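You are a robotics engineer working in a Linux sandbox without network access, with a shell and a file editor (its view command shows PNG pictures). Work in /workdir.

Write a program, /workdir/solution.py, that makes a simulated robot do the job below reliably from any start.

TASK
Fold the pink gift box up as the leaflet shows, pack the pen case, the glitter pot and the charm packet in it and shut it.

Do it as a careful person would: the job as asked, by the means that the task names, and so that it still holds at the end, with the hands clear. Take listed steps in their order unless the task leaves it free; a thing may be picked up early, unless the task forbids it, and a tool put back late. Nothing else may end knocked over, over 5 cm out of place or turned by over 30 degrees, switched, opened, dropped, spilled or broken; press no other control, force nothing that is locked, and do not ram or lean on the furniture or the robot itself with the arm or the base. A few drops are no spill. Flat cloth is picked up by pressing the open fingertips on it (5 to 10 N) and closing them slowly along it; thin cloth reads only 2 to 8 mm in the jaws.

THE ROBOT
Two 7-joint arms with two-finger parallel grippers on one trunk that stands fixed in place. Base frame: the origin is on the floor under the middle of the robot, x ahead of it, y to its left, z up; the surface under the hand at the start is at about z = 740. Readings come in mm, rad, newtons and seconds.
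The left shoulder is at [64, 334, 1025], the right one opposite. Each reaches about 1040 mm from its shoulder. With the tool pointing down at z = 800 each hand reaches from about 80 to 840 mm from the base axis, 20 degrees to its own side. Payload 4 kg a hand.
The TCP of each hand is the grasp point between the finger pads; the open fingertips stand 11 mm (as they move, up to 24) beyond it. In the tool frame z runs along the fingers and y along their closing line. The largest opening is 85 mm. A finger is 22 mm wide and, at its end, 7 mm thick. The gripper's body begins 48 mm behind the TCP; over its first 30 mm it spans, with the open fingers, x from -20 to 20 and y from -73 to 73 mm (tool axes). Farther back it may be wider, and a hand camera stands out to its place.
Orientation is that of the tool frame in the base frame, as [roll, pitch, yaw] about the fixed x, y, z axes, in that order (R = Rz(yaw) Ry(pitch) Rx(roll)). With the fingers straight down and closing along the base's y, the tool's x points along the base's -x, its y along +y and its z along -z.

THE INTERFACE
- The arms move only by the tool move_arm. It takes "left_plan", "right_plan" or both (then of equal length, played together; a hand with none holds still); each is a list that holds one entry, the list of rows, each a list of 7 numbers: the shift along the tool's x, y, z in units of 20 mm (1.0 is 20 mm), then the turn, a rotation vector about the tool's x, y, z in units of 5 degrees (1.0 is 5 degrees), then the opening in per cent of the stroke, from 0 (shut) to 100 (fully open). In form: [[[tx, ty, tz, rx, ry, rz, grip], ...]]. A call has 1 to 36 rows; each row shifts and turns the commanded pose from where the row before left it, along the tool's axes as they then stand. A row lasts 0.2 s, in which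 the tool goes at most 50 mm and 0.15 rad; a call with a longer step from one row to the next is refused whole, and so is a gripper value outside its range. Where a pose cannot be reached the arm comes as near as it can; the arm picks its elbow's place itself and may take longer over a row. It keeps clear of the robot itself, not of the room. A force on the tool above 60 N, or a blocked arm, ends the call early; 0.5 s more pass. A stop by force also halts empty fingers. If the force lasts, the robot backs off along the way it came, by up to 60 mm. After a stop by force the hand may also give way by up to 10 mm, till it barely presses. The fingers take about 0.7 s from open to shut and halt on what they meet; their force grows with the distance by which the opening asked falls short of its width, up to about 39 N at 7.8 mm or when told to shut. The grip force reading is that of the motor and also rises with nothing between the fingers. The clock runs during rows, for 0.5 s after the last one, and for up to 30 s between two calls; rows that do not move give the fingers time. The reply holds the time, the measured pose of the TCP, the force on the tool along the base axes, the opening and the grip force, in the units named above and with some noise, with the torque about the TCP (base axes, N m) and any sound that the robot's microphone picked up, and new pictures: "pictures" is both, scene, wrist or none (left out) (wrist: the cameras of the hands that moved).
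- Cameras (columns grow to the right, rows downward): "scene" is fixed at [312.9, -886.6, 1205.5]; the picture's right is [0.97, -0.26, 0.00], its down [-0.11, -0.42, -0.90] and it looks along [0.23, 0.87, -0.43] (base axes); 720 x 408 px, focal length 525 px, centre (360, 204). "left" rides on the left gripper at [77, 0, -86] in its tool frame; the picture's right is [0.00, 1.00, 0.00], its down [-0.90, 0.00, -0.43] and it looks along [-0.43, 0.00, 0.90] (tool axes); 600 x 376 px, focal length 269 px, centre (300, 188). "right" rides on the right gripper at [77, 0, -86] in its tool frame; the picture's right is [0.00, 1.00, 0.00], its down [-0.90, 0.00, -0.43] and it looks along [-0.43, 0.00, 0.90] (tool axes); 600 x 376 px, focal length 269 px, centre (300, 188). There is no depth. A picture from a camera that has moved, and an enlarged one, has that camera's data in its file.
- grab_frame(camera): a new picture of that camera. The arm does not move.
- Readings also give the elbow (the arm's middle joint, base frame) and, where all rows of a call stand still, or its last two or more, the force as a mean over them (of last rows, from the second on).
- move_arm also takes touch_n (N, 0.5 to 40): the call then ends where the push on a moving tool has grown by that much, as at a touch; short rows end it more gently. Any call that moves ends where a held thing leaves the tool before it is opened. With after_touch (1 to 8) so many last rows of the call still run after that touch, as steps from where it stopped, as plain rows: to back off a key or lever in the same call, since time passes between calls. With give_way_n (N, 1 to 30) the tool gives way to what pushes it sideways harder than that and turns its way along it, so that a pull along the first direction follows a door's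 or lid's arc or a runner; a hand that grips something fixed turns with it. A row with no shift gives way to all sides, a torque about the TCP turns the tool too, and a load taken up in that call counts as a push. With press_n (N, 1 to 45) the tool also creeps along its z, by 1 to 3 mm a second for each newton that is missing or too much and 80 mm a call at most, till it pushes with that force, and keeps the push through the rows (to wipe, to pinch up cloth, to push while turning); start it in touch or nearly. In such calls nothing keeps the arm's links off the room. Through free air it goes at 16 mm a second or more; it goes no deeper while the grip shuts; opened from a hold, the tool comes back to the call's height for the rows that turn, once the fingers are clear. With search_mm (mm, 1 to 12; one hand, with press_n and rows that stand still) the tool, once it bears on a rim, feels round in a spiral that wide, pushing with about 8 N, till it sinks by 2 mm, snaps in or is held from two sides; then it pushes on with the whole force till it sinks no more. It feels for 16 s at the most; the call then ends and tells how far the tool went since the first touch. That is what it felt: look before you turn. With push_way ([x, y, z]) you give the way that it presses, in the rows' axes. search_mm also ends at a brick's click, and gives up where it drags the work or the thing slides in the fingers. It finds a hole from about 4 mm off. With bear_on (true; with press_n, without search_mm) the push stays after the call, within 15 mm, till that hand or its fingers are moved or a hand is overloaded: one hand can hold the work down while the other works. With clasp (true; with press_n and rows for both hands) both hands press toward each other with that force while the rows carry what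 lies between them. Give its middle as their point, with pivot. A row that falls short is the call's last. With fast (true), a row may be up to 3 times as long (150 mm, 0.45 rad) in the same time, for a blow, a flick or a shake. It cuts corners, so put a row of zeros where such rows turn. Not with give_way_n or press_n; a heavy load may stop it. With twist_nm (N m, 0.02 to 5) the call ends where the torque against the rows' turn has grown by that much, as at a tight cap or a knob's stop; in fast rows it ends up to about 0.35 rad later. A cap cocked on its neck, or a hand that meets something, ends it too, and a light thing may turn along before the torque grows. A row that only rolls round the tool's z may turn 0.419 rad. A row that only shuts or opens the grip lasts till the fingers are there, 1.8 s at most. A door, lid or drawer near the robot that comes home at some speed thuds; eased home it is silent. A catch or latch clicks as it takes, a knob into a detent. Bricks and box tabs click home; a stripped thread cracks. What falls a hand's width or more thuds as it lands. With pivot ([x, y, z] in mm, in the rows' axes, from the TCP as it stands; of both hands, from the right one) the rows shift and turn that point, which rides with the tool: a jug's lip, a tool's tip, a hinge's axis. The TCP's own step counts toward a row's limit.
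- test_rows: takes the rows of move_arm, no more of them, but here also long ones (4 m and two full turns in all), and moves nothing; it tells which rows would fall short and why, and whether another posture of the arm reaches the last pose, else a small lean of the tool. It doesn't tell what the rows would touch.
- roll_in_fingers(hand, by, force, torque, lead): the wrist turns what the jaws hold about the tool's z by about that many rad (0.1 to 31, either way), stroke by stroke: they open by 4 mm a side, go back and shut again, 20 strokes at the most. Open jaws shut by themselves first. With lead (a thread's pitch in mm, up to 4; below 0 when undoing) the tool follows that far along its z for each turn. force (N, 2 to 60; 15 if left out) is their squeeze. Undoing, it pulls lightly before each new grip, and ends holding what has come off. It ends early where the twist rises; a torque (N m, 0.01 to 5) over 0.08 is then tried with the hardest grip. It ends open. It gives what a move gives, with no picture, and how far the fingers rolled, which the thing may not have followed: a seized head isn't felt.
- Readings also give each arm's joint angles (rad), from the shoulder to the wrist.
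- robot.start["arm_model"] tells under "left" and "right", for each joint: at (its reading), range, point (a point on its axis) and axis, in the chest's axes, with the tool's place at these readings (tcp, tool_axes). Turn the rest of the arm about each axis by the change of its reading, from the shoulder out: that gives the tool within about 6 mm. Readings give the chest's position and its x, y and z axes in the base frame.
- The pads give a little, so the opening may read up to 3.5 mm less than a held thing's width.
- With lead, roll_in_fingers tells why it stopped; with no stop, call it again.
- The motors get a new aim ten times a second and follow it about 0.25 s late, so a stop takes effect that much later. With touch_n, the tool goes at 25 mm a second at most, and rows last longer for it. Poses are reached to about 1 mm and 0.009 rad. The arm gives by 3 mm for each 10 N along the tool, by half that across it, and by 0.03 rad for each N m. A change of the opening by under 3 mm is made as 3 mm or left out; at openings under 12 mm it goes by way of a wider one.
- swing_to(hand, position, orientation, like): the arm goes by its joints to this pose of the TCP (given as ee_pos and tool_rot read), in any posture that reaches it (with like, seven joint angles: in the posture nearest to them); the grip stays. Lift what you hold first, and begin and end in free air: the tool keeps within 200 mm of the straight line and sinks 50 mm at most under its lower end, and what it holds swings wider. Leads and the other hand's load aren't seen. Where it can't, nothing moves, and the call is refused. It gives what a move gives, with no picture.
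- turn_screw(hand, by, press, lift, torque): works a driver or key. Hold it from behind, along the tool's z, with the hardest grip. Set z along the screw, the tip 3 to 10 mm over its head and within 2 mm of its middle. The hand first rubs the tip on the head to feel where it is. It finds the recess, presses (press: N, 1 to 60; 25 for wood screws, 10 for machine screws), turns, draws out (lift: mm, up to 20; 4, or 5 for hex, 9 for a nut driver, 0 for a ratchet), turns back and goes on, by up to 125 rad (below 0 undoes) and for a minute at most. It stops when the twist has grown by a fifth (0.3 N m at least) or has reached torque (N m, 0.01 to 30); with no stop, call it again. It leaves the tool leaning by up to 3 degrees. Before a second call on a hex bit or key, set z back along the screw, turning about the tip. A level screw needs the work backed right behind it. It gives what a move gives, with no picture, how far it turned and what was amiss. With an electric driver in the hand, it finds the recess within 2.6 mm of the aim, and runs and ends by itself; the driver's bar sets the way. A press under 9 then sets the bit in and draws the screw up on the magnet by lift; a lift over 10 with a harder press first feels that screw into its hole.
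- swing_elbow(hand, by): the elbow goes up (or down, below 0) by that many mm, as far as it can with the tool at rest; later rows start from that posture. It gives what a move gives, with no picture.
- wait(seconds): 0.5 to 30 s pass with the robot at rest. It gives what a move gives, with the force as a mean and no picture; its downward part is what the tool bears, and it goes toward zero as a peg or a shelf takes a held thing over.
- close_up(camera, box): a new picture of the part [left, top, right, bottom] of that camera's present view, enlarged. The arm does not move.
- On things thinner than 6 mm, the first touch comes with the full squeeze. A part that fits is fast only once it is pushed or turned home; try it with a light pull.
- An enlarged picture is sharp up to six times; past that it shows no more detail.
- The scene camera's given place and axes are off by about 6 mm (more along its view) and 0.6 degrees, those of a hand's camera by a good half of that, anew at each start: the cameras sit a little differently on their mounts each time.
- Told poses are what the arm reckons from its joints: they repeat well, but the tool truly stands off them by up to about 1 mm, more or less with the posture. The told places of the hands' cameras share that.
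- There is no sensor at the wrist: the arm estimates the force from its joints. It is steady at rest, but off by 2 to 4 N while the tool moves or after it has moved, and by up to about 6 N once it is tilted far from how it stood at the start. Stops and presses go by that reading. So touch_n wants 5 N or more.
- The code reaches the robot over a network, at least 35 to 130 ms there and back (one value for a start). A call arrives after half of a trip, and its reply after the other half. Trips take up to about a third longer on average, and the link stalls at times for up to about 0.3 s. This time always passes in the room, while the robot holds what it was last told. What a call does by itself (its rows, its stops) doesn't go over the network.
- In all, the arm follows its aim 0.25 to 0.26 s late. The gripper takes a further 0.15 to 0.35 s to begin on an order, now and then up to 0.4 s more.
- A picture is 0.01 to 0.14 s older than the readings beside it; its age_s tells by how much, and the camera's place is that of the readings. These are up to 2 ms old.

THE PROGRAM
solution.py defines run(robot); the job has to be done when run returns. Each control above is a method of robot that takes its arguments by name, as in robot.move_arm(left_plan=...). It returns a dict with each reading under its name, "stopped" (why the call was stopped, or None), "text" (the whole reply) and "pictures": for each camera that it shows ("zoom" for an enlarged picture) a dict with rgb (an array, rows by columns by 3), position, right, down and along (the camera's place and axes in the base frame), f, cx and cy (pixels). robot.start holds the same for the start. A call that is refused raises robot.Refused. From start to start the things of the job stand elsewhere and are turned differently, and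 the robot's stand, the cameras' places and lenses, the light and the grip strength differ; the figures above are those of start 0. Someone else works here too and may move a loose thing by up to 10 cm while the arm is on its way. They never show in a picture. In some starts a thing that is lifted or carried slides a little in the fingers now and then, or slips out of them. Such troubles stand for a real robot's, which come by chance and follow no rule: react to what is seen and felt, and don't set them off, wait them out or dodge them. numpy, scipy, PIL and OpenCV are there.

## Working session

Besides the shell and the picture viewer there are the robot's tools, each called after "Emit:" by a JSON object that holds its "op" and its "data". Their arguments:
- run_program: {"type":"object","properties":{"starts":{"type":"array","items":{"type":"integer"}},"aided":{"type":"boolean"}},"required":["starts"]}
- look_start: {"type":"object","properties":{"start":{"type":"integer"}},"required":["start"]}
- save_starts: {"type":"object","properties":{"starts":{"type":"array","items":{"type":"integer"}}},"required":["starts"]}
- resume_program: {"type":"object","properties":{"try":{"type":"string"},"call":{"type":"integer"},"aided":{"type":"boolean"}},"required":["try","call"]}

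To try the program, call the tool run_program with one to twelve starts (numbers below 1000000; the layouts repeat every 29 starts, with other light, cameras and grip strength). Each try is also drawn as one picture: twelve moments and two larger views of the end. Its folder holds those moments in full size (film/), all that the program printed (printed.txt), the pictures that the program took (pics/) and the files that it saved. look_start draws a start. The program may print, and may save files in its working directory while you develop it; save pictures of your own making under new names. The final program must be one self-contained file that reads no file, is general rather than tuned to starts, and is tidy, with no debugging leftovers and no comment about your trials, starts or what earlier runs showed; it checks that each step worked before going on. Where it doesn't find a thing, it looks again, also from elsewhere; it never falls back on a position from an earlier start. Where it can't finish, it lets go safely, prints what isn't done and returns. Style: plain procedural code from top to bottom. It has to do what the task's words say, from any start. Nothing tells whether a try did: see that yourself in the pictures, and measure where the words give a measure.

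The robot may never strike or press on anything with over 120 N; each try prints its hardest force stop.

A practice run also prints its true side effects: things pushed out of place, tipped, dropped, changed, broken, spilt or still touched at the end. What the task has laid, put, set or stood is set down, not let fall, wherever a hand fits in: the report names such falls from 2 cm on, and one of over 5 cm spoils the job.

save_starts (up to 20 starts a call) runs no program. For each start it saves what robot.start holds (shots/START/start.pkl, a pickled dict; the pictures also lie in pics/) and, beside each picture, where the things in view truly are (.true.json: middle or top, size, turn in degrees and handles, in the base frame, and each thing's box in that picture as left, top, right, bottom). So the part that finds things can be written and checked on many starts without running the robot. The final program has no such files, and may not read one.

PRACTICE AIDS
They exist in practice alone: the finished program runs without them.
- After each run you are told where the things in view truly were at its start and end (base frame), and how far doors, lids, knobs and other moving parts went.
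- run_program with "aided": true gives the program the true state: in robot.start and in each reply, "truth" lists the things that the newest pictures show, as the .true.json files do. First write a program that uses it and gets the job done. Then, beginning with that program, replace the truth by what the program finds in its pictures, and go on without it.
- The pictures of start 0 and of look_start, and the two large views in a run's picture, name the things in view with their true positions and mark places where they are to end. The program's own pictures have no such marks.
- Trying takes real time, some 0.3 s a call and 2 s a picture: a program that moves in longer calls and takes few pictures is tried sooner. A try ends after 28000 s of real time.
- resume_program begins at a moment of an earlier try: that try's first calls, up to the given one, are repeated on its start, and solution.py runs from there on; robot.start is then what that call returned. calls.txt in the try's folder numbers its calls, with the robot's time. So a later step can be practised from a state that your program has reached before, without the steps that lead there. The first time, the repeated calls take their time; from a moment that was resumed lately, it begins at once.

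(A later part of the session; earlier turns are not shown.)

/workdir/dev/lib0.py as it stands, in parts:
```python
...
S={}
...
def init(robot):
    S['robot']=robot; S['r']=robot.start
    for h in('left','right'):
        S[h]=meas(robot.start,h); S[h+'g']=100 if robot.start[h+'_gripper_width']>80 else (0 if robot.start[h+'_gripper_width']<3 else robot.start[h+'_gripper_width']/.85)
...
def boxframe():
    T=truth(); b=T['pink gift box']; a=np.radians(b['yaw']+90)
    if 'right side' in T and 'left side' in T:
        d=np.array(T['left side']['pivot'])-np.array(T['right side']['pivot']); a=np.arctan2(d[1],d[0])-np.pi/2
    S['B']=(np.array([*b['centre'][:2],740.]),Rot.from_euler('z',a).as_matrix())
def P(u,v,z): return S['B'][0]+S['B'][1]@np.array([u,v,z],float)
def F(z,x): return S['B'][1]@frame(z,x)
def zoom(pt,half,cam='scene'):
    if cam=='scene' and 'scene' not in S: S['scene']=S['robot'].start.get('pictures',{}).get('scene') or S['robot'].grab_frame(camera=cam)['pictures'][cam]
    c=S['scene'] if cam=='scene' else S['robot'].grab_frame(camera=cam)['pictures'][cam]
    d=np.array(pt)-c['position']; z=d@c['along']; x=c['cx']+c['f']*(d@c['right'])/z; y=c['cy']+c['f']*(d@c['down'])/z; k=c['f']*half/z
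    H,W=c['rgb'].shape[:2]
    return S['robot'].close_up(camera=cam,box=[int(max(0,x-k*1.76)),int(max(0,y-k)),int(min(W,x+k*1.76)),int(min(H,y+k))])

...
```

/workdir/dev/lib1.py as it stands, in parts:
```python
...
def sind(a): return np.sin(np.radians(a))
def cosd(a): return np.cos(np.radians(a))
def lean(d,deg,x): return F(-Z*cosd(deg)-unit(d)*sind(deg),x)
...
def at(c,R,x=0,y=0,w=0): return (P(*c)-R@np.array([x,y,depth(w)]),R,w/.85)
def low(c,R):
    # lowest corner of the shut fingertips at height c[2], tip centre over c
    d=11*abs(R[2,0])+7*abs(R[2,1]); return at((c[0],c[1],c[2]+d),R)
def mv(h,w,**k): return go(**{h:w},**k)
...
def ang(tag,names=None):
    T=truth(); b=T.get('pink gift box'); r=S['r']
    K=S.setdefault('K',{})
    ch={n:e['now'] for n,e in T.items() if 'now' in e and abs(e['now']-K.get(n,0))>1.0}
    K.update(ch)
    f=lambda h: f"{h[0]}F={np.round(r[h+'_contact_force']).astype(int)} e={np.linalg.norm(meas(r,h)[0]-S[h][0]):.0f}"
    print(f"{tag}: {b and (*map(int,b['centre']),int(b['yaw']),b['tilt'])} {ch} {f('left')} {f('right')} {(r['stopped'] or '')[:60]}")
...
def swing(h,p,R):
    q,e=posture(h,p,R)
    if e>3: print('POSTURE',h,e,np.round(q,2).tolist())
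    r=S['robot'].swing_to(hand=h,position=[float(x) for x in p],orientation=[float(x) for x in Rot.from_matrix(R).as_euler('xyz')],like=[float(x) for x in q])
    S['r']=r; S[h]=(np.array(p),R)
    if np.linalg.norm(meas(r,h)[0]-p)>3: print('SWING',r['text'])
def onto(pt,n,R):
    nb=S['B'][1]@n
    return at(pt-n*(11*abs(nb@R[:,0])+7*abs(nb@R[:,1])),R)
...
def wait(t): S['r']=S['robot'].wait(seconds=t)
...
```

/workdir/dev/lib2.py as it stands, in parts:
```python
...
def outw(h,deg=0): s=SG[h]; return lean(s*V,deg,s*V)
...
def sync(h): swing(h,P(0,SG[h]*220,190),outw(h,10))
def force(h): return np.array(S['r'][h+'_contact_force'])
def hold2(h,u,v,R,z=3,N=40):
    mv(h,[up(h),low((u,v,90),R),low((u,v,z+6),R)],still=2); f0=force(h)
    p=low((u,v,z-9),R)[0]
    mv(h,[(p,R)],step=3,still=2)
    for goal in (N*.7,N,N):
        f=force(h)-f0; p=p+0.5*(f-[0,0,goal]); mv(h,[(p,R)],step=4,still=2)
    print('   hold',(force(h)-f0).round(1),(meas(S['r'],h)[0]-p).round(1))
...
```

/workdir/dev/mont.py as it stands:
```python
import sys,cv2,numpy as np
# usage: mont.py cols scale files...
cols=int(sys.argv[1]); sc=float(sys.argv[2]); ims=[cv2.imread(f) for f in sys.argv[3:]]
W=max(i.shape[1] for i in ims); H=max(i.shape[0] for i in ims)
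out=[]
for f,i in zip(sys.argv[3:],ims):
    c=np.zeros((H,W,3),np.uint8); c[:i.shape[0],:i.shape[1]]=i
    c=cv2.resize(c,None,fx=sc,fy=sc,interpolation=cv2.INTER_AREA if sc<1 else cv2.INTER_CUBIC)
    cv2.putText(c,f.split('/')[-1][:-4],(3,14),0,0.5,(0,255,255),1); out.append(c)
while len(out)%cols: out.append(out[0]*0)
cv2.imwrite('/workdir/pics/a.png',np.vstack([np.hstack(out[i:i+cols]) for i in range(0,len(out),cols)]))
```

Emit:
{"op": "resume_program", "data": {"try": "024_start12", "call": 141, "aided": true}}

```text
start 12: the program ran to its end; ended at 489 s after 37 calls; force stops 0; side effects: order box roll is still touched; order box lid is still touched; picture: runs/028_start12/film.png
truly, at the start (base frame, mm): pink gift box middle [439.0, -52.0, 741.0], turned -94.0 degrees; pen case middle [464.0, 223.0, 749.0], turned -73.0 degrees; pink gift box inside top [441.0, -52.0, 743.0], turned -94.0 degrees; glitter pot middle [401.0, -352.0, 750.0], turned -89.0 degrees; charm packet middle [472.0, -328.0, 749.0], turned -71.0 degrees; pink gift box left side middle [448.0, 63.0, 741.0], turned to 0.0 degrees (shut 90.0, open 0.0); pink gift box left back ear middle [547.0, 56.0, 741.0], turned to 0.0 degrees (shut 90.0, open 0.0); pink gift box left front ear middle [345.0, 70.0, 741.0], turned to -0.0 degrees (shut 90.0, open 0.0); pink gift box back wall middle [540.0, -60.0, 741.0], turned to -0.0 degrees (shut 90.0, open 0.0); pink gift box front wall middle [339.0, -45.0, 741.0], turned to -0.0 degrees (shut 90.0, open 0.0); pink gift box wall top middle [311.0, -43.0, 741.0], turned to -0.0 degrees (shut 90.0, open 0.0); pink gift box left lid wing middle [646.0, 38.0, 741.0], turned to 0.0 degrees (shut 90.0, open 0.0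); pink gift box inner wall middle [284.0, -41.0, 741.0], turned to 0.0 degrees (shut 90.0, open 0.0); pink gift box lid middle [635.0, -67.0, 741.0], turned to 0.0 degrees (shut 90.0, open 0.0); pink gift box right back ear middle [531.0, -175.0, 741.0], turned to 0.0 degrees (shut 90.0, open 0.0); pink gift box right side middle [431.0, -168.0, 741.0], turned to 0.0 degrees (shut 90.0, open 0.0)
truly, at the end (base frame, mm): pink gift box middle [364.0, -47.0, 741.0], turned -96.0 degrees; pen case middle [464.0, 223.0, 749.0], turned -73.0 degrees; pink gift box inside top [366.0, -47.0, 743.0], turned -96.0 degrees; glitter pot middle [401.0, -352.0, 750.0], turned -89.0 degrees; charm packet middle [472.0, -328.0, 749.0], turned -71.0 degrees; pink gift box lid flap middle [416.0, -52.0, 921.0], turned to 103.1 degrees (shut 90.0, open 0.0); pink gift box wall top middle [292.0, -39.0, 789.0], turned to 93.7 degrees (shut 90.0, open 0.0); pink gift box lid middle [445.0, -55.0, 858.0], turned to 26.5 degrees (shut 90.0, open 0.0); pink gift box front wall middle [289.0, -38.0, 766.0], turned to 90.6 degrees (shut 90.0, open 0.0); pink gift box inner wall middle [296.0, -39.0, 765.0], turned to 85.4 degrees (shut 90.0, open 0.0); pink gift box left side middle [374.0, 44.0, 766.0], turned to 90.3 degrees (shut 90.0, open 0.0); pink gift box left lid wing middle [436.0, 36.0, 858.0], turned to 81.9 degrees (shut 90.0, open 0.0); pink gift box right lid wing middle [417.0, -140.0, 858.0], turned to 90.1 degrees (shut 90.0, open 0.0); pink gift box right front ear middle [285.0, -100.0, 765.0], turned to 90.9 degrees (shut 90.0, open 0.0); pink gift box left back ear middle [443.0, 10.0, 765.0], turned to 93.1 degrees (shut 90.0, open 0.0); pink gift box back wall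 middle [448.0, -56.0, 764.0], turned to 72.0 degrees (shut 90.0, open 0.0)
truly, parts that move: pink gift box left side turns from 90 (shut) to 0 (open) degrees: 0 at the start, 0 to 90.5 on the way, 90.3 at the end; pink gift box left back ear turns from 90 (shut) to 0 (open) degrees: 0 at the start, 0 to 113.7 on the way, 93.1 at the end; pink gift box left front ear turns from 90 (shut) to 0 (open) degrees: -0 at the start, -0 to -0 on the way, -0 at the end; pink gift box back wall turns from 90 (shut) to 0 (open) degrees: -0 at the start, -0 to 91.5 on the way, 72 at the end; pink gift box front wall turns from 90 (shut) to 0 (open) degrees: -0 at the start, -0 to 90.6 on the way, 90.6 at the end; pink gift box wall top turns from 90 (shut) to 0 (open) degrees: -0 at the start, -0 to 93.7 on the way, 93.7 at the end; pink gift box left lid wing turns from 90 (shut) to 0 (open) degrees: 0 at the start, 0 to 89.2 on the way, 81.9 at the end; pink gift box inner wall turns from 90 (shut) to 0 (open) degrees: 0 at the start, 0 to 85.5 on the way, 85.4 at the end
start: (374, -46, 742, -92, 0) {'left side': 90.5, 'right side': 90.5, 'left back ear': 92.6, 'right back ear': 91.7, 'wall top': 93.7, 'inner wall': 85.4, 'front wall': 89.4, 'left lid wing': 89.2, 'right lid wing': 90.4} lF=[ 1 -2 -2] e=0 rF=[ 0 -2  0] e=0 
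   hold [-0.6 -0.2 24.2] [ 2.  -2.3 11.1]
hold: (374, -46, 741, -92, 0) {} lF=[ 0  0 24] e=12 rF=[ 0 -1  1] e=0 
grip 2.8: (374, -46, 741, -92, 0) {'lid flap': 103.0} lF=[ 0  0 24] e=12 rF=[-1  0  0] e=0 
up 30: (374, -46, 741, -92, 0) {'lid': -5.1, 'back wall': 28.2} lF=[ 0  0 24] e=12 rF=[-1  0 -4] e=1 
up 60: (373, -46, 742, -92, 0) {'back wall': 56.2, 'lid': -10.3} lF=[ 0 -1 25] e=12 rF=[ 1 -2 -7] e=1 
up 92: (372, -46, 742, -93, 0) {'back wall': 83.2, 'lid': -11.9} lF=[ 0 -1 26] e=12 rF=[ 3 -3 -7] e=2 
back: (373, -45, 741, -92, 0) {'back wall': 37.2, 'lid': -0.5} lF=[ 0  1 26] e=11 rF=[-1  0  0] e=1 
rel: (373, -45, 741, -92, 0) {'right front ear': 89.6} lF=[ 0  1 26] e=11 rF=[-1 -1  0] e=1 
   hold [-0.2  1.6 29. ] [ 0.4 -1.6 10.8]
hold: (373, -43, 741, -92, 0) {'front wall': 90.5} lF=[ 2  2 29] e=11 rF=[-2  0  0] e=1 
top: (373, -43, 742, -92, 1) {'lid': 6.2, 'left lid wing': 84.1, 'back wall': 84.1} lF=[ 2  1 29] e=11 rF=[2 0 1] e=1 
down: (373, -43, 742, -92, 1) {} lF=[ 2  1 29] e=11 rF=[ 1 -1  2] e=1 
down: (373, -43, 741, -92, 0) {} lF=[ 3  1 29] e=11 rF=[ 4 -5 29] e=16 
lid 125: (371, -44, 742, -93, 0) {'lid': 24.4, 'back wall': 91.1, 'right back ear': 105.4, 'left back ear': 105.5} lF=[ 2  2 30] e=11 rF=[ 5 -4  3] e=3 
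lid 140: (371, -44, 744, -93, 2) {'lid': 40.3, 'right back ear': 106.6, 'left back ear': 106.7} lF=[-1  2 30] e=11 rF=[ 9 -3  4] e=6 
lid 152: (366, -47, 742, -96, 1) {'right back ear': 113.1, 'left back ear': 113.1} lF=[-1  2 31] e=11 rF=[16 -7  7] e=12 
rel: (364, -47, 741, -96, 0) {'lid': 26.5, 'left lid wing': 81.9, 'left back ear': 93.1, 'back wall': 72.0} lF=[-2  3 31] e=11 rF=[0 0 0] e=1
```

```bash
cd /workdir; python3 dev/mont.py 2 0.8 $(ls $(ls -d runs/* | tail -1)/pics/*zoom.png | tail -6)
```

```text
(no output)
```

View /workdir/pics/a.png

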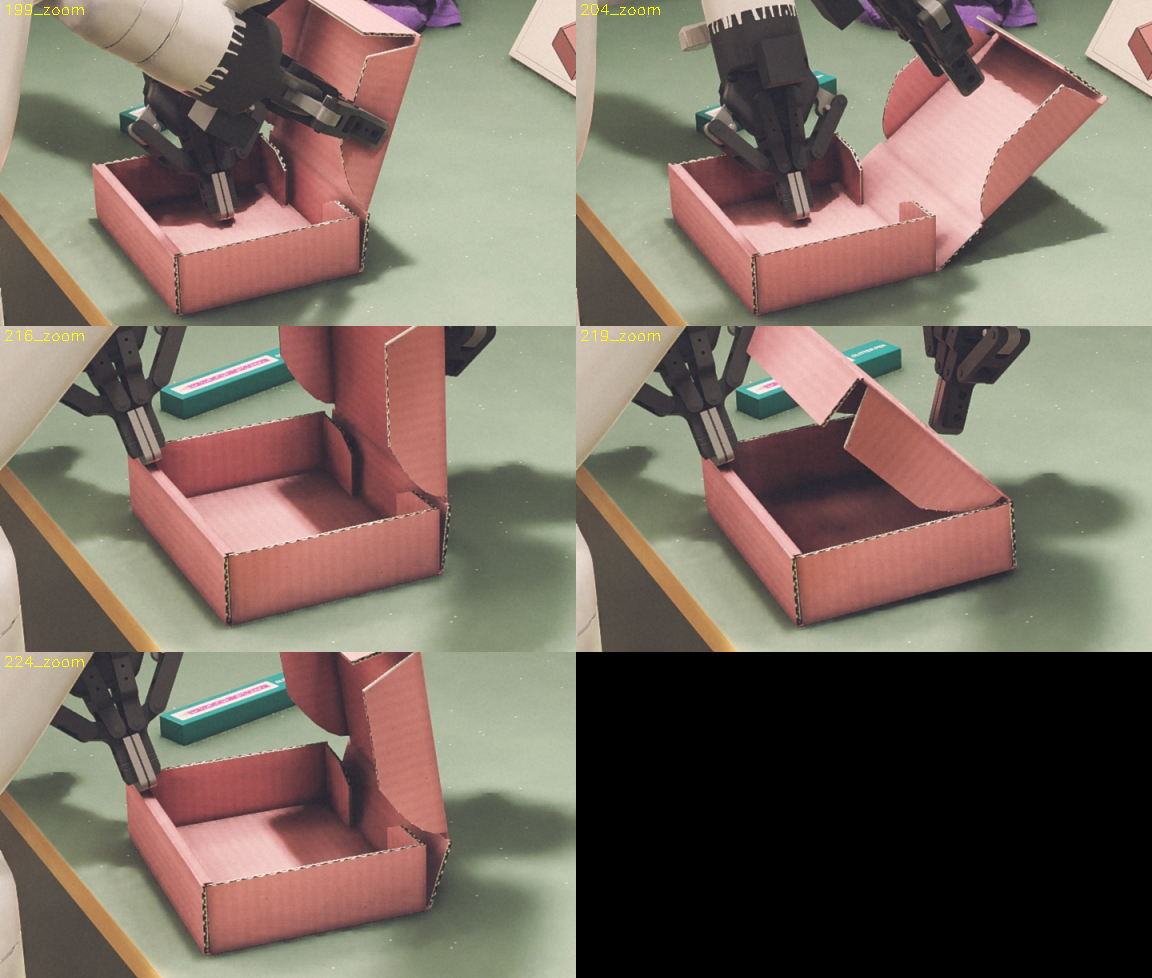

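```bash
cd /workdir; cat > dev/e14.py <<'E'
def run(robot):
    init(robot); boxframe(); ang('start'); sync('left'); sync('right')
    hold2('left',-25,30,outw('left',20),N=25); boxframe(); ang('hold')
    h='right'; R=lean(U,15,U); swing(h,P(200,-86.7,150),R)
    def W(a,w):
        b=a*76/90
        d=np.array([cosd(b),0,sind(b)]); n=np.array([-sind(b),0,cosd(b)])
        return (P(*(np.array([76.5+48*cosd(a),-86.7,1.4+48*sind(a)])+70*d+32*n)),lean(U,15-b,U),w)
    mv(h,[(P(210,-86.7,100),R,45),W(0,45)],still=1); mv(h,[W(0,0)],still=3); ang(f'grip {S["r"]["right_gripper_width"]}')
    mv(h,[W(a,0) for a in np.linspace(3,94,24)],step=15); ang(f'up')
    wait(8)
    mv(h,[W(a,0) for a in np.linspace(88,70,6)],step=25); mv(h,[W(70,45)],still=3); ang('back')
    p,R=S[h]; mv(h,[(p-70*R[:,2],R)]); ang('rel')
    p,R=S['left']; mv('left',[(p+[0,0,25],R),(p+[-40,0,110],R)]); hold2('left',-75,55,lean(3*V-U,30,V),z=51,N=28); boxframe(); ang('hold')
    v=0; R=F(-Z,U)
    mv(h,[(P(100,-170,230),R,0),(P(260,-170,150),R),at((260,v,85),R)])
    E=lambda u,z: at((u,v,z),R,-11)
    mv(h,[E(76.5+188*cosd(a),188*sind(a)-25) for a in np.linspace(35,89,10)],step=25); ang('top')
    lid=lambda b,s: onto(np.array([76.5+s*cosd(b)+1.4*sind(b),v,49.4+s*sind(b)-1.4*cosd(b)]),np.array([-sind(b),0,cosd(b)]),R)
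    for b0,b1 in((95,125),(128,140),(143,152),(155,162),(165,172),(175,182)):
        r=mv(h,[lid(b,112) for b in np.linspace(b0,b1,4)],step=15,still=1); ang(f'lid {b1}')
        if b1 in(140,152,162,182): zoom(P(0,0,60),110)
        if np.linalg.norm(force(h))>18: break
    wait(8)
    p,R=S[h]; mv(h,[(p+[30,0,100],R)],step=10); ang('rel'); zoom(P(0,0,60),110)
    wait(10); ang('later'); zoom(P(0,0,60),110)
E
cat dev/lib0.py dev/lib1.py dev/lib2.py dev/e14.py > solution.py
```

```text
(no output)
```

Emit:
{"op": "resume_program", "data": {"try": "024_start12", "call": 141, "aided": true}}

```text
start 12: the program ran to its end; ended at 434 s after 11 calls; force stops 0; side effects: order box is still touched; order box right dust is still touched; picture: runs/029_start12/film.png
truly, at the start (base frame, mm): pink gift box middle [439.0, -52.0, 741.0], turned -94.0 degrees; pen case middle [464.0, 223.0, 749.0], turned -73.0 degrees; pink gift box inside top [441.0, -52.0, 743.0], turned -94.0 degrees; glitter pot middle [401.0, -352.0, 750.0], turned -89.0 degrees; charm packet middle [472.0, -328.0, 749.0], turned -71.0 degrees; pink gift box left side middle [448.0, 63.0, 741.0], turned to 0.0 degrees (shut 90.0, open 0.0); pink gift box left back ear middle [547.0, 56.0, 741.0], turned to 0.0 degrees (shut 90.0, open 0.0); pink gift box left front ear middle [345.0, 70.0, 741.0], turned to -0.0 degrees (shut 90.0, open 0.0); pink gift box back wall middle [540.0, -60.0, 741.0], turned to -0.0 degrees (shut 90.0, open 0.0); pink gift box front wall middle [339.0, -45.0, 741.0], turned to -0.0 degrees (shut 90.0, open 0.0); pink gift box wall top middle [311.0, -43.0, 741.0], turned to -0.0 degrees (shut 90.0, open 0.0); pink gift box left lid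 wing middle [646.0, 38.0, 741.0], turned to 0.0 degrees (shut 90.0, open 0.0); pink gift box inner wall middle [284.0, -41.0, 741.0], turned to 0.0 degrees (shut 90.0, open 0.0); pink gift box lid middle [635.0, -67.0, 741.0], turned to 0.0 degrees (shut 90.0, open 0.0); pink gift box right back ear middle [531.0, -175.0, 741.0], turned to 0.0 degrees (shut 90.0, open 0.0); pink gift box right side middle [431.0, -168.0, 741.0], turned to 0.0 degrees (shut 90.0, open 0.0)
truly, at the end (base frame, mm): pink gift box middle [373.0, -46.0, 742.0], turned -92.0 degrees; pen case middle [464.0, 223.0, 749.0], turned -73.0 degrees; pink gift box inside top [375.0, -46.0, 744.0], turned -92.0 degrees; glitter pot middle [401.0, -352.0, 750.0], turned -89.0 degrees; charm packet middle [472.0, -328.0, 749.0], turned -71.0 degrees; pink gift box right lid wing middle [455.0, -136.0, 867.0], turned to 90.0 degrees (shut 90.0, open 0.0); pink gift box left side middle [377.0, 45.0, 766.0], turned to 90.5 degrees (shut 90.0, open 0.0); pink gift box inner wall middle [304.0, -43.0, 766.0], turned to 85.5 degrees (shut 90.0, open 0.0); pink gift box front wall middle [297.0, -43.0, 766.0], turned to 89.4 degrees (shut 90.0, open 0.0); pink gift box wall top middle [300.0, -43.0, 790.0], turned to 93.7 degrees (shut 90.0, open 0.0); pink gift box lid middle [475.0, -49.0, 859.0], turned to -7.6 degrees (shut 90.0, open 0.0); pink gift box left back ear middle [448.0, 15.0, 765.0], turned to 92.6 degrees (shut 90.0, open 0.0); pink gift box right back ear middle [443.0, -113.0, 766.0], turned to 91.7 degrees (shut 90.0, open 0.0); pink gift box back wall middle [453.0, -49.0, 766.0], turned to 82.4 degrees (shut 90.0, open 0.0); pink gift box lid flap middle [474.0, -49.0, 929.0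], turned to 103.0 degrees (shut 90.0, open 0.0); pink gift box right side middle [370.0, -137.0, 767.0], turned to 90.5 degrees (shut 90.0, open 0.0)
truly, parts that move: pink gift box left side turns from 90 (shut) to 0 (open) degrees: 0 at the start, 0 to 90.5 on the way, 90.5 at the end; pink gift box left back ear turns from 90 (shut) to 0 (open) degrees: 0 at the start, 0 to 92.6 on the way, 92.6 at the end; pink gift box left front ear turns from 90 (shut) to 0 (open) degrees: -0 at the start, -0 to -0 on the way, -0 at the end; pink gift box back wall turns from 90 (shut) to 0 (open) degrees: -0 at the start, -0 to 82.4 on the way, 82.4 at the end; pink gift box front wall turns from 90 (shut) to 0 (open) degrees: -0 at the start, -0 to 89.4 on the way, 89.4 at the end; pink gift box wall top turns from 90 (shut) to 0 (open) degrees: -0 at the start, -0 to 93.7 on the way, 93.7 at the end; pink gift box left lid wing turns from 90 (shut) to 0 (open) degrees: 0 at the start, 0 to 89.2 on the way, 89.2 at the end; pink gift box inner wall turns from 90 (shut) to 0 (open) degrees: 0 at the start, 0 to 85.5 on the way, 85.5 at the end
start: (374, -46, 742, -92, 0) {'left side': 90.5, 'right side': 90.5, 'left back ear': 92.6, 'right back ear': 91.7, 'wall top': 93.7, 'inner wall': 85.4, 'front wall': 89.4, 'left lid wing': 89.2, 'right lid wing': 90.4} lF=[ 1 -2 -2] e=0 rF=[ 0 -2  0] e=0 
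   hold [ 0.2  0.5 23.6] [ 2.4 -2.9 10.9]
hold: (374, -46, 741, -92, 0) {} lF=[ 1  0 24] e=11 rF=[ 0 -2  1] e=1 
grip 2.8: (374, -46, 741, -92, 0) {'lid flap': 103.0} lF=[ 1  1 24] e=11 rF=[-1 -1  1] e=1 
  TEXT ['right hand out of reach, approached as far as the arm can: row 23 (row 23: joint 4, 6 at its end (1 is at the shoulder); short by 6.0 mm and 0.035 rad)']
[0.44, 0.7, -0.31, 2.11, -0.55, 0.16, -1.66] [0.33, 1.23, -1.16, 2.53, 1.98, 2.06, -2.86]
```

```bash
cd /workdir; python3 dev/mont.py 2 0.8 $(ls $(ls -d runs/* | tail -1)/pics/*zoom.png | tail -6)
```

```text
ls: cannot access 'runs/029_start12/pics/*zoom.png': No such file or directory
Traceback (most recent call last):
  File "/workdir/dev/mont.py", line 4, in <module>
    W=max(i.shape[1] for i in ims); H=max(i.shape[0] for i in ims)
ValueError: max() iterable argument is empty
```

View /workdir/pics/a.png

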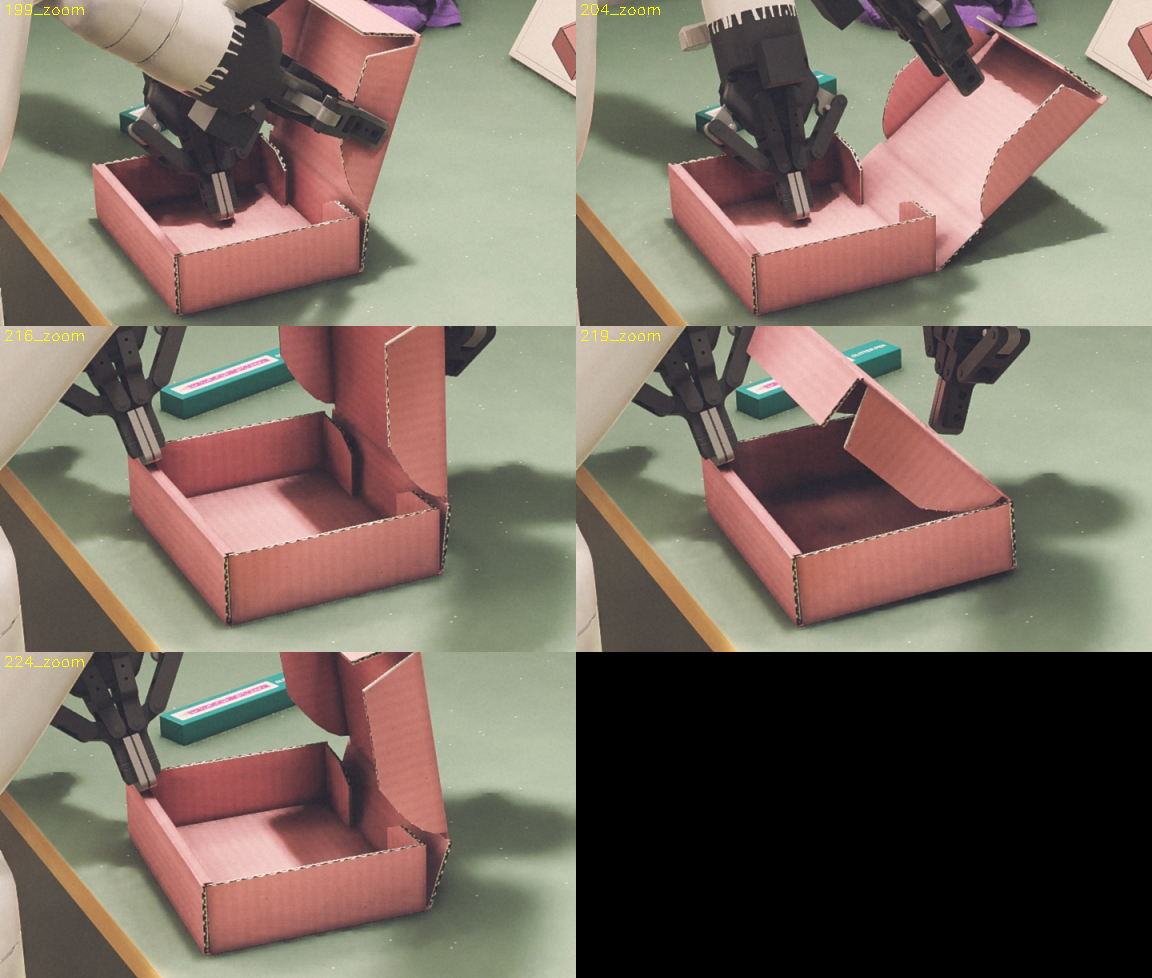

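```bash
cd /workdir; python3 - <<'E'
s=open('dev/e14.py').read()
s=s.replace("np.linspace(3,94,24)","np.linspace(3,70,18)").replace("    wait(8)\n    mv(h,[W(a,0) for a in np.linspace(88,70,6)],step=25); mv(h,[W(70,45)],still=3)","    wait(5)\n    mv(h,[W(70,45)],still=3)")
open('dev/e14.py','w').write(s)
E
cat dev/lib0.py dev/lib1.py dev/lib2.py dev/e14.py > solution.py
cat > dev/z.sh <<'E'
cd /workdir; rm -f pics/a.png; python3 dev/mont.py ${2:-2} ${3:-0.7} $(ls $(ls -d runs/* | tail -1)/pics/*zoom.png | tail -${1:-6})
E
```

```text
(no output)
```

Emit:
{"op": "resume_program", "data": {"try": "024_start12", "call": 141, "aided": true}}

```text
start 12: the program ran to its end; ended at 488 s after 37 calls; force stops 0; side effects: order box roll is still touched; picture: runs/030_start12/film.png
truly, at the start (base frame, mm): pink gift box middle [439.0, -52.0, 741.0], turned -94.0 degrees; pen case middle [464.0, 223.0, 749.0], turned -73.0 degrees; pink gift box inside top [441.0, -52.0, 743.0], turned -94.0 degrees; glitter pot middle [401.0, -352.0, 750.0], turned -89.0 degrees; charm packet middle [472.0, -328.0, 749.0], turned -71.0 degrees; pink gift box left side middle [448.0, 63.0, 741.0], turned to 0.0 degrees (shut 90.0, open 0.0); pink gift box left back ear middle [547.0, 56.0, 741.0], turned to 0.0 degrees (shut 90.0, open 0.0); pink gift box left front ear middle [345.0, 70.0, 741.0], turned to -0.0 degrees (shut 90.0, open 0.0); pink gift box back wall middle [540.0, -60.0, 741.0], turned to -0.0 degrees (shut 90.0, open 0.0); pink gift box front wall middle [339.0, -45.0, 741.0], turned to -0.0 degrees (shut 90.0, open 0.0); pink gift box wall top middle [311.0, -43.0, 741.0], turned to -0.0 degrees (shut 90.0, open 0.0); pink gift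 box left lid wing middle [646.0, 38.0, 741.0], turned to 0.0 degrees (shut 90.0, open 0.0); pink gift box inner wall middle [284.0, -41.0, 741.0], turned to 0.0 degrees (shut 90.0, open 0.0); pink gift box lid middle [635.0, -67.0, 741.0], turned to 0.0 degrees (shut 90.0, open 0.0); pink gift box right back ear middle [531.0, -175.0, 741.0], turned to 0.0 degrees (shut 90.0, open 0.0); pink gift box right side middle [431.0, -168.0, 741.0], turned to 0.0 degrees (shut 90.0, open 0.0)
truly, at the end (base frame, mm): pink gift box middle [373.0, -46.0, 742.0], turned -92.0 degrees; pen case middle [464.0, 223.0, 749.0], turned -73.0 degrees; pink gift box inside top [375.0, -46.0, 743.0], turned -92.0 degrees; glitter pot middle [401.0, -352.0, 750.0], turned -89.0 degrees; charm packet middle [472.0, -328.0, 749.0], turned -71.0 degrees; pink gift box wall top middle [300.0, -43.0, 789.0], turned to 93.8 degrees (shut 90.0, open 0.0); pink gift box front wall middle [296.0, -43.0, 766.0], turned to 89.5 degrees (shut 90.0, open 0.0); pink gift box inner wall middle [304.0, -43.0, 765.0], turned to 85.3 degrees (shut 90.0, open 0.0); pink gift box left side middle [377.0, 45.0, 766.0], turned to 90.5 degrees (shut 90.0, open 0.0); pink gift box right front ear middle [297.0, -105.0, 765.0], turned to 89.6 degrees (shut 90.0, open 0.0); pink gift box left back ear middle [448.0, 16.0, 765.0], turned to 92.6 degrees (shut 90.0, open 0.0); pink gift box right side middle [370.0, -137.0, 766.0], turned to 90.5 degrees (shut 90.0, open 0.0); pink gift box right back ear middle [443.0, -113.0, 765.0], turned to 91.7 degrees (shut 90.0, open 0.0); pink gift box back wall middle [472.0, -50.0, 751.0], turned to 22.6 degrees (shut 90.0, open 0.0); pink gift box lid middle [561.0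, -53.0, 787.0], turned to -1.1 degrees (shut 90.0, open 0.0); pink gift box left lid wing middle [560.0, 34.0, 805.0], turned to 89.1 degrees (shut 90.0, open 0.0)
truly, parts that move: pink gift box left side turns from 90 (shut) to 0 (open) degrees: 0 at the start, 0 to 90.5 on the way, 90.5 at the end; pink gift box left back ear turns from 90 (shut) to 0 (open) degrees: 0 at the start, 0 to 92.6 on the way, 92.6 at the end; pink gift box left front ear turns from 90 (shut) to 0 (open) degrees: -0 at the start, -0 to -0 on the way, -0 at the end; pink gift box back wall turns from 90 (shut) to 0 (open) degrees: -0 at the start, -0 to 65.7 on the way, 22.6 at the end; pink gift box front wall turns from 90 (shut) to 0 (open) degrees: -0 at the start, -0 to 90.2 on the way, 89.5 at the end; pink gift box wall top turns from 90 (shut) to 0 (open) degrees: -0 at the start, -0 to 93.8 on the way, 93.8 at the end; pink gift box left lid wing turns from 90 (shut) to 0 (open) degrees: 0 at the start, 0 to 89.2 on the way, 89.1 at the end; pink gift box inner wall turns from 90 (shut) to 0 (open) degrees: 0 at the start, 0 to 85.5 on the way, 85.3 at the end
start: (374, -46, 742, -92, 0) {'left side': 90.5, 'right side': 90.5, 'left back ear': 92.6, 'right back ear': 91.7, 'wall top': 93.7, 'inner wall': 85.4, 'front wall': 89.4, 'left lid wing': 89.2, 'right lid wing': 90.4} lF=[ 1 -2 -2] e=0 rF=[ 0 -2  0] e=0 
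   hold [-0.3 -0.1 23.2] [ 2.8 -2.5 10.9]
hold: (374, -46, 741, -92, 0) {} lF=[ 0  0 23] e=12 rF=[ 0 -1  0] e=0 
grip 2.8: (374, -46, 741, -92, 0) {'lid flap': 103.0} lF=[ 0  0 24] e=12 rF=[-1  0  1] e=1 
up: (373, -46, 742, -92, 1) {'lid': -5.8, 'back wall': 65.5} lF=[ 0  0 24] e=12 rF=[ 1 -4 -6] e=1 
back: (374, -46, 741, -92, 0) {'back wall': 22.8, 'lid': -1.4} lF=[ 0  0 24] e=12 rF=[ 0 -3 -1] e=1 
rel: (374, -46, 741, -92, 0) {} lF=[ 0  0 24] e=12 rF=[-1 -1  0] e=1 
   hold [-0.9  1.  29.7] [ 3.4 -1.7 11.1]
hold: (373, -46, 742, -92, 0) {} lF=[ 4  0 30] e=12 rF=[-2 -1 -1] e=1 
top: (373, -46, 742, -92, 0) {} lF=[ 4 -1 30] e=12 rF=[0 0 1] e=1 
lid 125: (373, -46, 742, -92, 0) {} lF=[ 3 -1 30] e=12 rF=[ 1 -2 -1] e=1 
lid 140: (373, -46, 742, -92, 0) {} lF=[ 3 -1 30] e=12 rF=[1 0 1] e=1 
lid 152: (373, -46, 742, -92, 0) {'right front ear': 89.6} lF=[ 3 -1 30] e=12 rF=[ 0 -1  1] e=1 
lid 162: (373, -46, 742, -92, 0) {} lF=[ 3 -1 30] e=12 rF=[ 0 -1 -1] e=2 
lid 172: (373, -46, 742, -92, 0) {} lF=[ 4 -1 30] e=12 rF=[-1 -1  0] e=2 
lid 182: (373, -46, 742, -92, 0) {} lF=[ 3 -1 30] e=12 rF=[ 0 -1  1] e=1 
rel: (373, -46, 742, -92, 0) {} lF=[ 3 -1 30] e=12 rF=[0 0 0] e=1 
later: (373, -46, 742, -92, 0) {} lF=[ 3 -1 30] e=12 rF=[ 1 -1  0] e=1
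```

```bash
bash /workdir/dev/z.sh 6
```

```text
(no output)
```

View /workdir/pics/a.png

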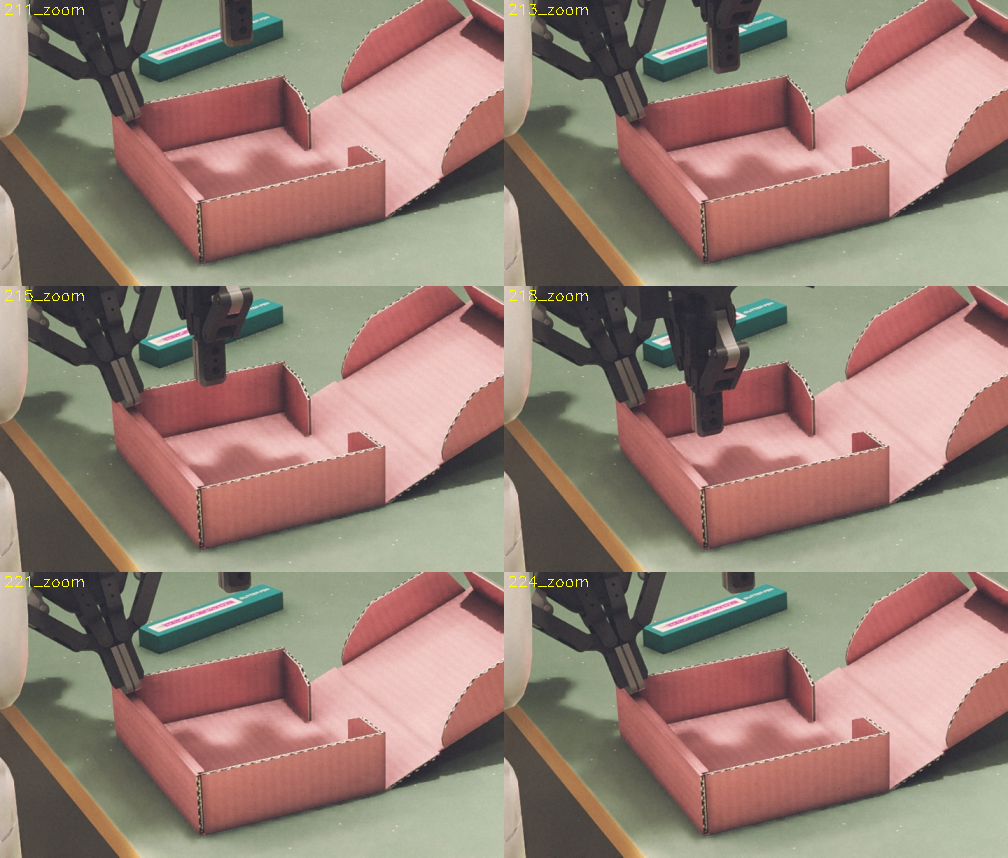

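```bash
cd /workdir; python3 - <<'E'
s=open('dev/e14.py').read()
s=s.replace("(P(260,-170,150),R),at((260,v,85),R)]","(P(300,-170,170),R),at((300,v,140),R),at((295,v,10),R)]").replace("E(76.5+188*cosd(a),188*sind(a)-25) for a in np.linspace(35,89,10)","E(76.5+190*cosd(a),max(10,190*sind(a)-25)) for a in np.linspace(5,89,16)")
open('dev/e14.py','w').write(s)
E
cat dev/lib0.py dev/lib1.py dev/lib2.py dev/e14.py > solution.py
```

```text
(no output)
```

Emit:
{"op": "resume_program", "data": {"try": "024_start12", "call": 141, "aided": true}}

```text
start 12: the program ran to its end; ended at 484 s after 32 calls; force stops 0; side effects: order box roll is still touched; picture: runs/031_start12/film.png
truly, at the start (base frame, mm): pink gift box middle [439.0, -52.0, 741.0], turned -94.0 degrees; pen case middle [464.0, 223.0, 749.0], turned -73.0 degrees; pink gift box inside top [441.0, -52.0, 743.0], turned -94.0 degrees; glitter pot middle [401.0, -352.0, 750.0], turned -89.0 degrees; charm packet middle [472.0, -328.0, 749.0], turned -71.0 degrees; pink gift box left side middle [448.0, 63.0, 741.0], turned to 0.0 degrees (shut 90.0, open 0.0); pink gift box left back ear middle [547.0, 56.0, 741.0], turned to 0.0 degrees (shut 90.0, open 0.0); pink gift box left front ear middle [345.0, 70.0, 741.0], turned to -0.0 degrees (shut 90.0, open 0.0); pink gift box back wall middle [540.0, -60.0, 741.0], turned to -0.0 degrees (shut 90.0, open 0.0); pink gift box front wall middle [339.0, -45.0, 741.0], turned to -0.0 degrees (shut 90.0, open 0.0); pink gift box wall top middle [311.0, -43.0, 741.0], turned to -0.0 degrees (shut 90.0, open 0.0); pink gift box left lid wing middle [646.0, 38.0, 741.0], turned to 0.0 degrees (shut 90.0, open 0.0); pink gift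 box inner wall middle [284.0, -41.0, 741.0], turned to 0.0 degrees (shut 90.0, open 0.0); pink gift box lid middle [635.0, -67.0, 741.0], turned to 0.0 degrees (shut 90.0, open 0.0); pink gift box right back ear middle [531.0, -175.0, 741.0], turned to 0.0 degrees (shut 90.0, open 0.0); pink gift box right side middle [431.0, -168.0, 741.0], turned to 0.0 degrees (shut 90.0, open 0.0)
truly, at the end (base frame, mm): pink gift box middle [365.0, -50.0, 741.0], turned -96.0 degrees; pen case middle [464.0, 223.0, 749.0], turned -73.0 degrees; pink gift box inside top [366.0, -50.0, 743.0], turned -96.0 degrees; glitter pot middle [401.0, -352.0, 750.0], turned -89.0 degrees; charm packet middle [472.0, -328.0, 749.0], turned -71.0 degrees; pink gift box wall top middle [292.0, -42.0, 789.0], turned to 94.1 degrees (shut 90.0, open 0.0); pink gift box front wall middle [289.0, -42.0, 766.0], turned to 90.5 degrees (shut 90.0, open 0.0); pink gift box inner wall middle [296.0, -42.0, 765.0], turned to 85.1 degrees (shut 90.0, open 0.0); pink gift box left side middle [374.0, 41.0, 766.0], turned to 90.5 degrees (shut 90.0, open 0.0); pink gift box lid flap middle [509.0, -65.0, 911.0], turned to 100.5 degrees (shut 90.0, open 0.0); pink gift box left back ear middle [443.0, 7.0, 765.0], turned to 93.1 degrees (shut 90.0, open 0.0); pink gift box lid middle [502.0, -64.0, 841.0], turned to 23.8 degrees (shut 90.0, open 0.0); pink gift box left lid wing middle [495.0, 24.0, 851.0], turned to 89.1 degrees (shut 90.0, open 0.0); pink gift box right side middle [355.0, -141.0, 766.0], turned to 90.5 degrees (shut 90.0, open 0.0); pink gift box right lid wing middle [477.0, -149.0, 851.0], turned to 90.0 degrees (shut 90.0, open 0.0); pink gift box back wall middle [458.0, -60.0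, 758.0], turned to 44.2 degrees (shut 90.0, open 0.0)
truly, parts that move: pink gift box left side turns from 90 (shut) to 0 (open) degrees: 0 at the start, 0 to 90.5 on the way, 90.5 at the end; pink gift box left back ear turns from 90 (shut) to 0 (open) degrees: 0 at the start, 0 to 101.9 on the way, 93.1 at the end; pink gift box left front ear turns from 90 (shut) to 0 (open) degrees: -0 at the start, -0 to -0 on the way, -0 at the end; pink gift box back wall turns from 90 (shut) to 0 (open) degrees: -0 at the start, -0 to 91 on the way, 44.2 at the end; pink gift box front wall turns from 90 (shut) to 0 (open) degrees: -0 at the start, -0 to 90.5 on the way, 90.5 at the end; pink gift box wall top turns from 90 (shut) to 0 (open) degrees: -0 at the start, -0 to 94.5 on the way, 94.1 at the end; pink gift box left lid wing turns from 90 (shut) to 0 (open) degrees: 0 at the start, 0 to 89.2 on the way, 89.1 at the end; pink gift box inner wall turns from 90 (shut) to 0 (open) degrees: 0 at the start, 0 to 85.5 on the way, 85.1 at the end
start: (374, -46, 742, -92, 0) {'left side': 90.5, 'right side': 90.5, 'left back ear': 92.6, 'right back ear': 91.7, 'wall top': 93.7, 'inner wall': 85.4, 'front wall': 89.4, 'left lid wing': 89.2, 'right lid wing': 90.4} lF=[ 1 -2 -2] e=0 rF=[ 0 -2  0] e=0 
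   hold [-1.5  0.  25.8] [ 2.5 -2.5 11.2]
hold: (374, -46, 741, -92, 0) {} lF=[-1  0 26] e=12 rF=[ 0 -1  1] e=0 
grip 2.8: (374, -46, 741, -92, 0) {'lid flap': 103.0} lF=[-1  0 26] e=12 rF=[-1  0  1] e=1 
up: (374, -46, 742, -92, 0) {'lid': -7.1, 'back wall': 66.9} lF=[-1 -1 26] e=12 rF=[ 1 -4 -6] e=0 
back: (374, -46, 741, -92, 0) {'back wall': 23.6, 'lid': -1.3} lF=[-1  0 25] e=12 rF=[ 0 -2 -1] e=0 
rel: (374, -46, 741, -92, 0) {} lF=[-1  0 26] e=12 rF=[-1 -2  0] e=1 
   hold [-1.5 -0.6 26.3] [ 3.5 -2.1  9.8]
hold: (374, -45, 742, -92, 1) {} lF=[ 3 -1 27] e=11 rF=[-1 -2 -1] e=1 
top: (373, -46, 745, -92, 3) {'lid': 8.4, 'back wall': 80.4} lF=[ 1 -1 28] e=10 rF=[0 0 0] e=0 
lid 125: (373, -46, 747, -92, 4) {'lid': 31.6, 'back wall': 90.6} lF=[ 0 -1 28] e=10 rF=[1 1 1] e=1 
lid 140: (372, -46, 746, -93, 3) {'lid': 45.6} lF=[-1  0 26] e=10 rF=[ 5 -2  7] e=4 
lid 152: (371, -47, 744, -93, 2) {'lid flap': 101.0, 'lid': 48.2, 'right front ear': 89.6, 'left back ear': 95.9} lF=[-2  4 22] e=10 rF=[ 18 -10  31] e=23 
rel: (364, -50, 741, -96, 0) {'front wall': 90.5, 'left back ear': 93.1, 'lid': 23.8} lF=[ 0  1 28] e=10 rF=[-1  1  0] e=1 
later: (365, -50, 741, -96, 0) {'back wall': 44.2} lF=[ 0  1 29] e=10 rF=[-1  0  0] e=1
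```

```bash
bash /workdir/dev/z.sh 6
```

```text
(no output)
```

View /workdir/pics/a.png

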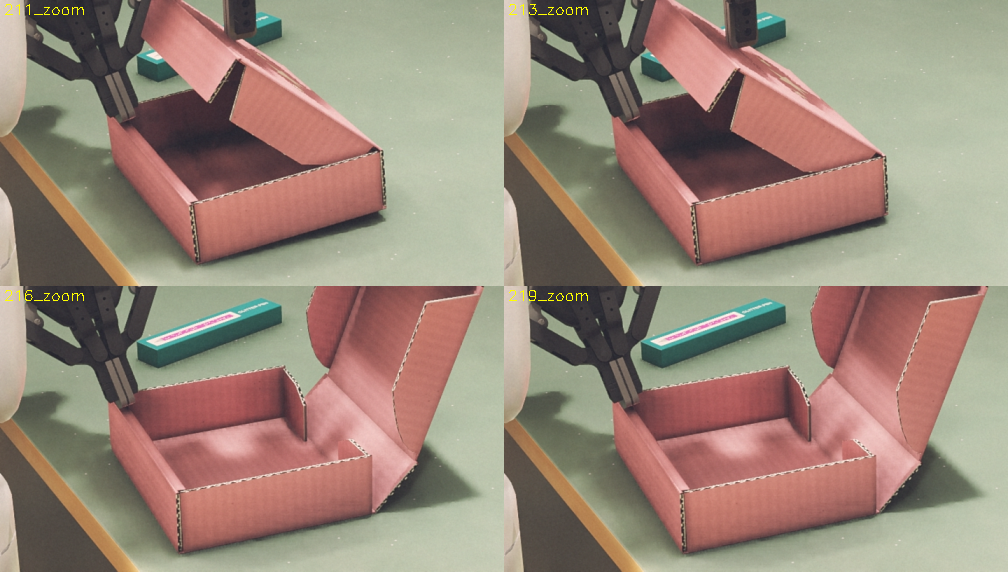

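```bash
cd /workdir; sed -n '142,160p' runs/031_start12/calls.txt | tr '\n' ';'; cat > dev/e15.py <<'E'
def run(robot):
    init(robot); boxframe(); ang('start'); h='right'
    p,R=S['left']; S['left']=(p-[0,0,11],R)
    mv('left',[(p+[0,0,25],R),(p+[-40,0,110],R)]); swing('left',*low((-75,70,130),lean(2*V-U,40,V))[:2]); hold2('left',-75,70,lean(2*V-U,40,V),z=51,N=28); boxframe(); ang('hold')
    v=0; R=F(-Z,U)
    swing(h,P(100,-170,230),R)
    mv(h,[(P(100,-170,230),R,0),(P(300,-170,170),R),at((300,v,140),R),at((295,v,10),R)])
    E=lambda u,z: at((u,v,z),R,-11)
    mv(h,[E(76.5+190*cosd(a),max(10,190*sind(a)-25)) for a in np.linspace(5,89,16)],step=25); ang('top')
    lid=lambda b,s: onto(np.array([76.5+s*cosd(b)+1.4*sind(b),v,49.4+s*sind(b)-1.4*cosd(b)]),np.array([-sind(b),0,cosd(b)]),R)
    for b0,b1 in((95,125),(128,140),(143,152),(155,162),(165,172),(175,182)):
        r=mv(h,[lid(b,112) for b in np.linspace(b0,b1,4)],step=15,still=1); ang(f'lid {b1}')
        if b1 in(152,162,172,182): zoom(P(0,0,60),110)
        if np.linalg.norm(force(h))>18: break
    wait(8)
    p,R=S[h]; mv(h,[(p+[30,0,100],R)],step=10); ang('rel'); zoom(P(0,0,60),110)
    wait(10); ang('later'); zoom(P(0,0,60),110)
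E
cat dev/lib0.py dev/lib1.py dev/lib2.py dev/e15.py > solution.py
```

```text
142 408.2 s swing_to;143 409.9 s swing_to;144 412.7 s move_arm;145 414.6 s move_arm;146 415.8 s move_arm;147 417.2 s move_arm;148 418.3 s move_arm;149 422.5 s swing_to;150 424.1 s move_arm;151 426.4 s move_arm;152 430.6 s move_arm;153 436.2 s wait;154 438.1 s move_arm;155 439.1 s move_arm;156 440.5 s move_arm;157 442.5 s move_arm;158 444.4 s move_arm;159 445.6 s move_arm;160 447.0 s move_arm;
```

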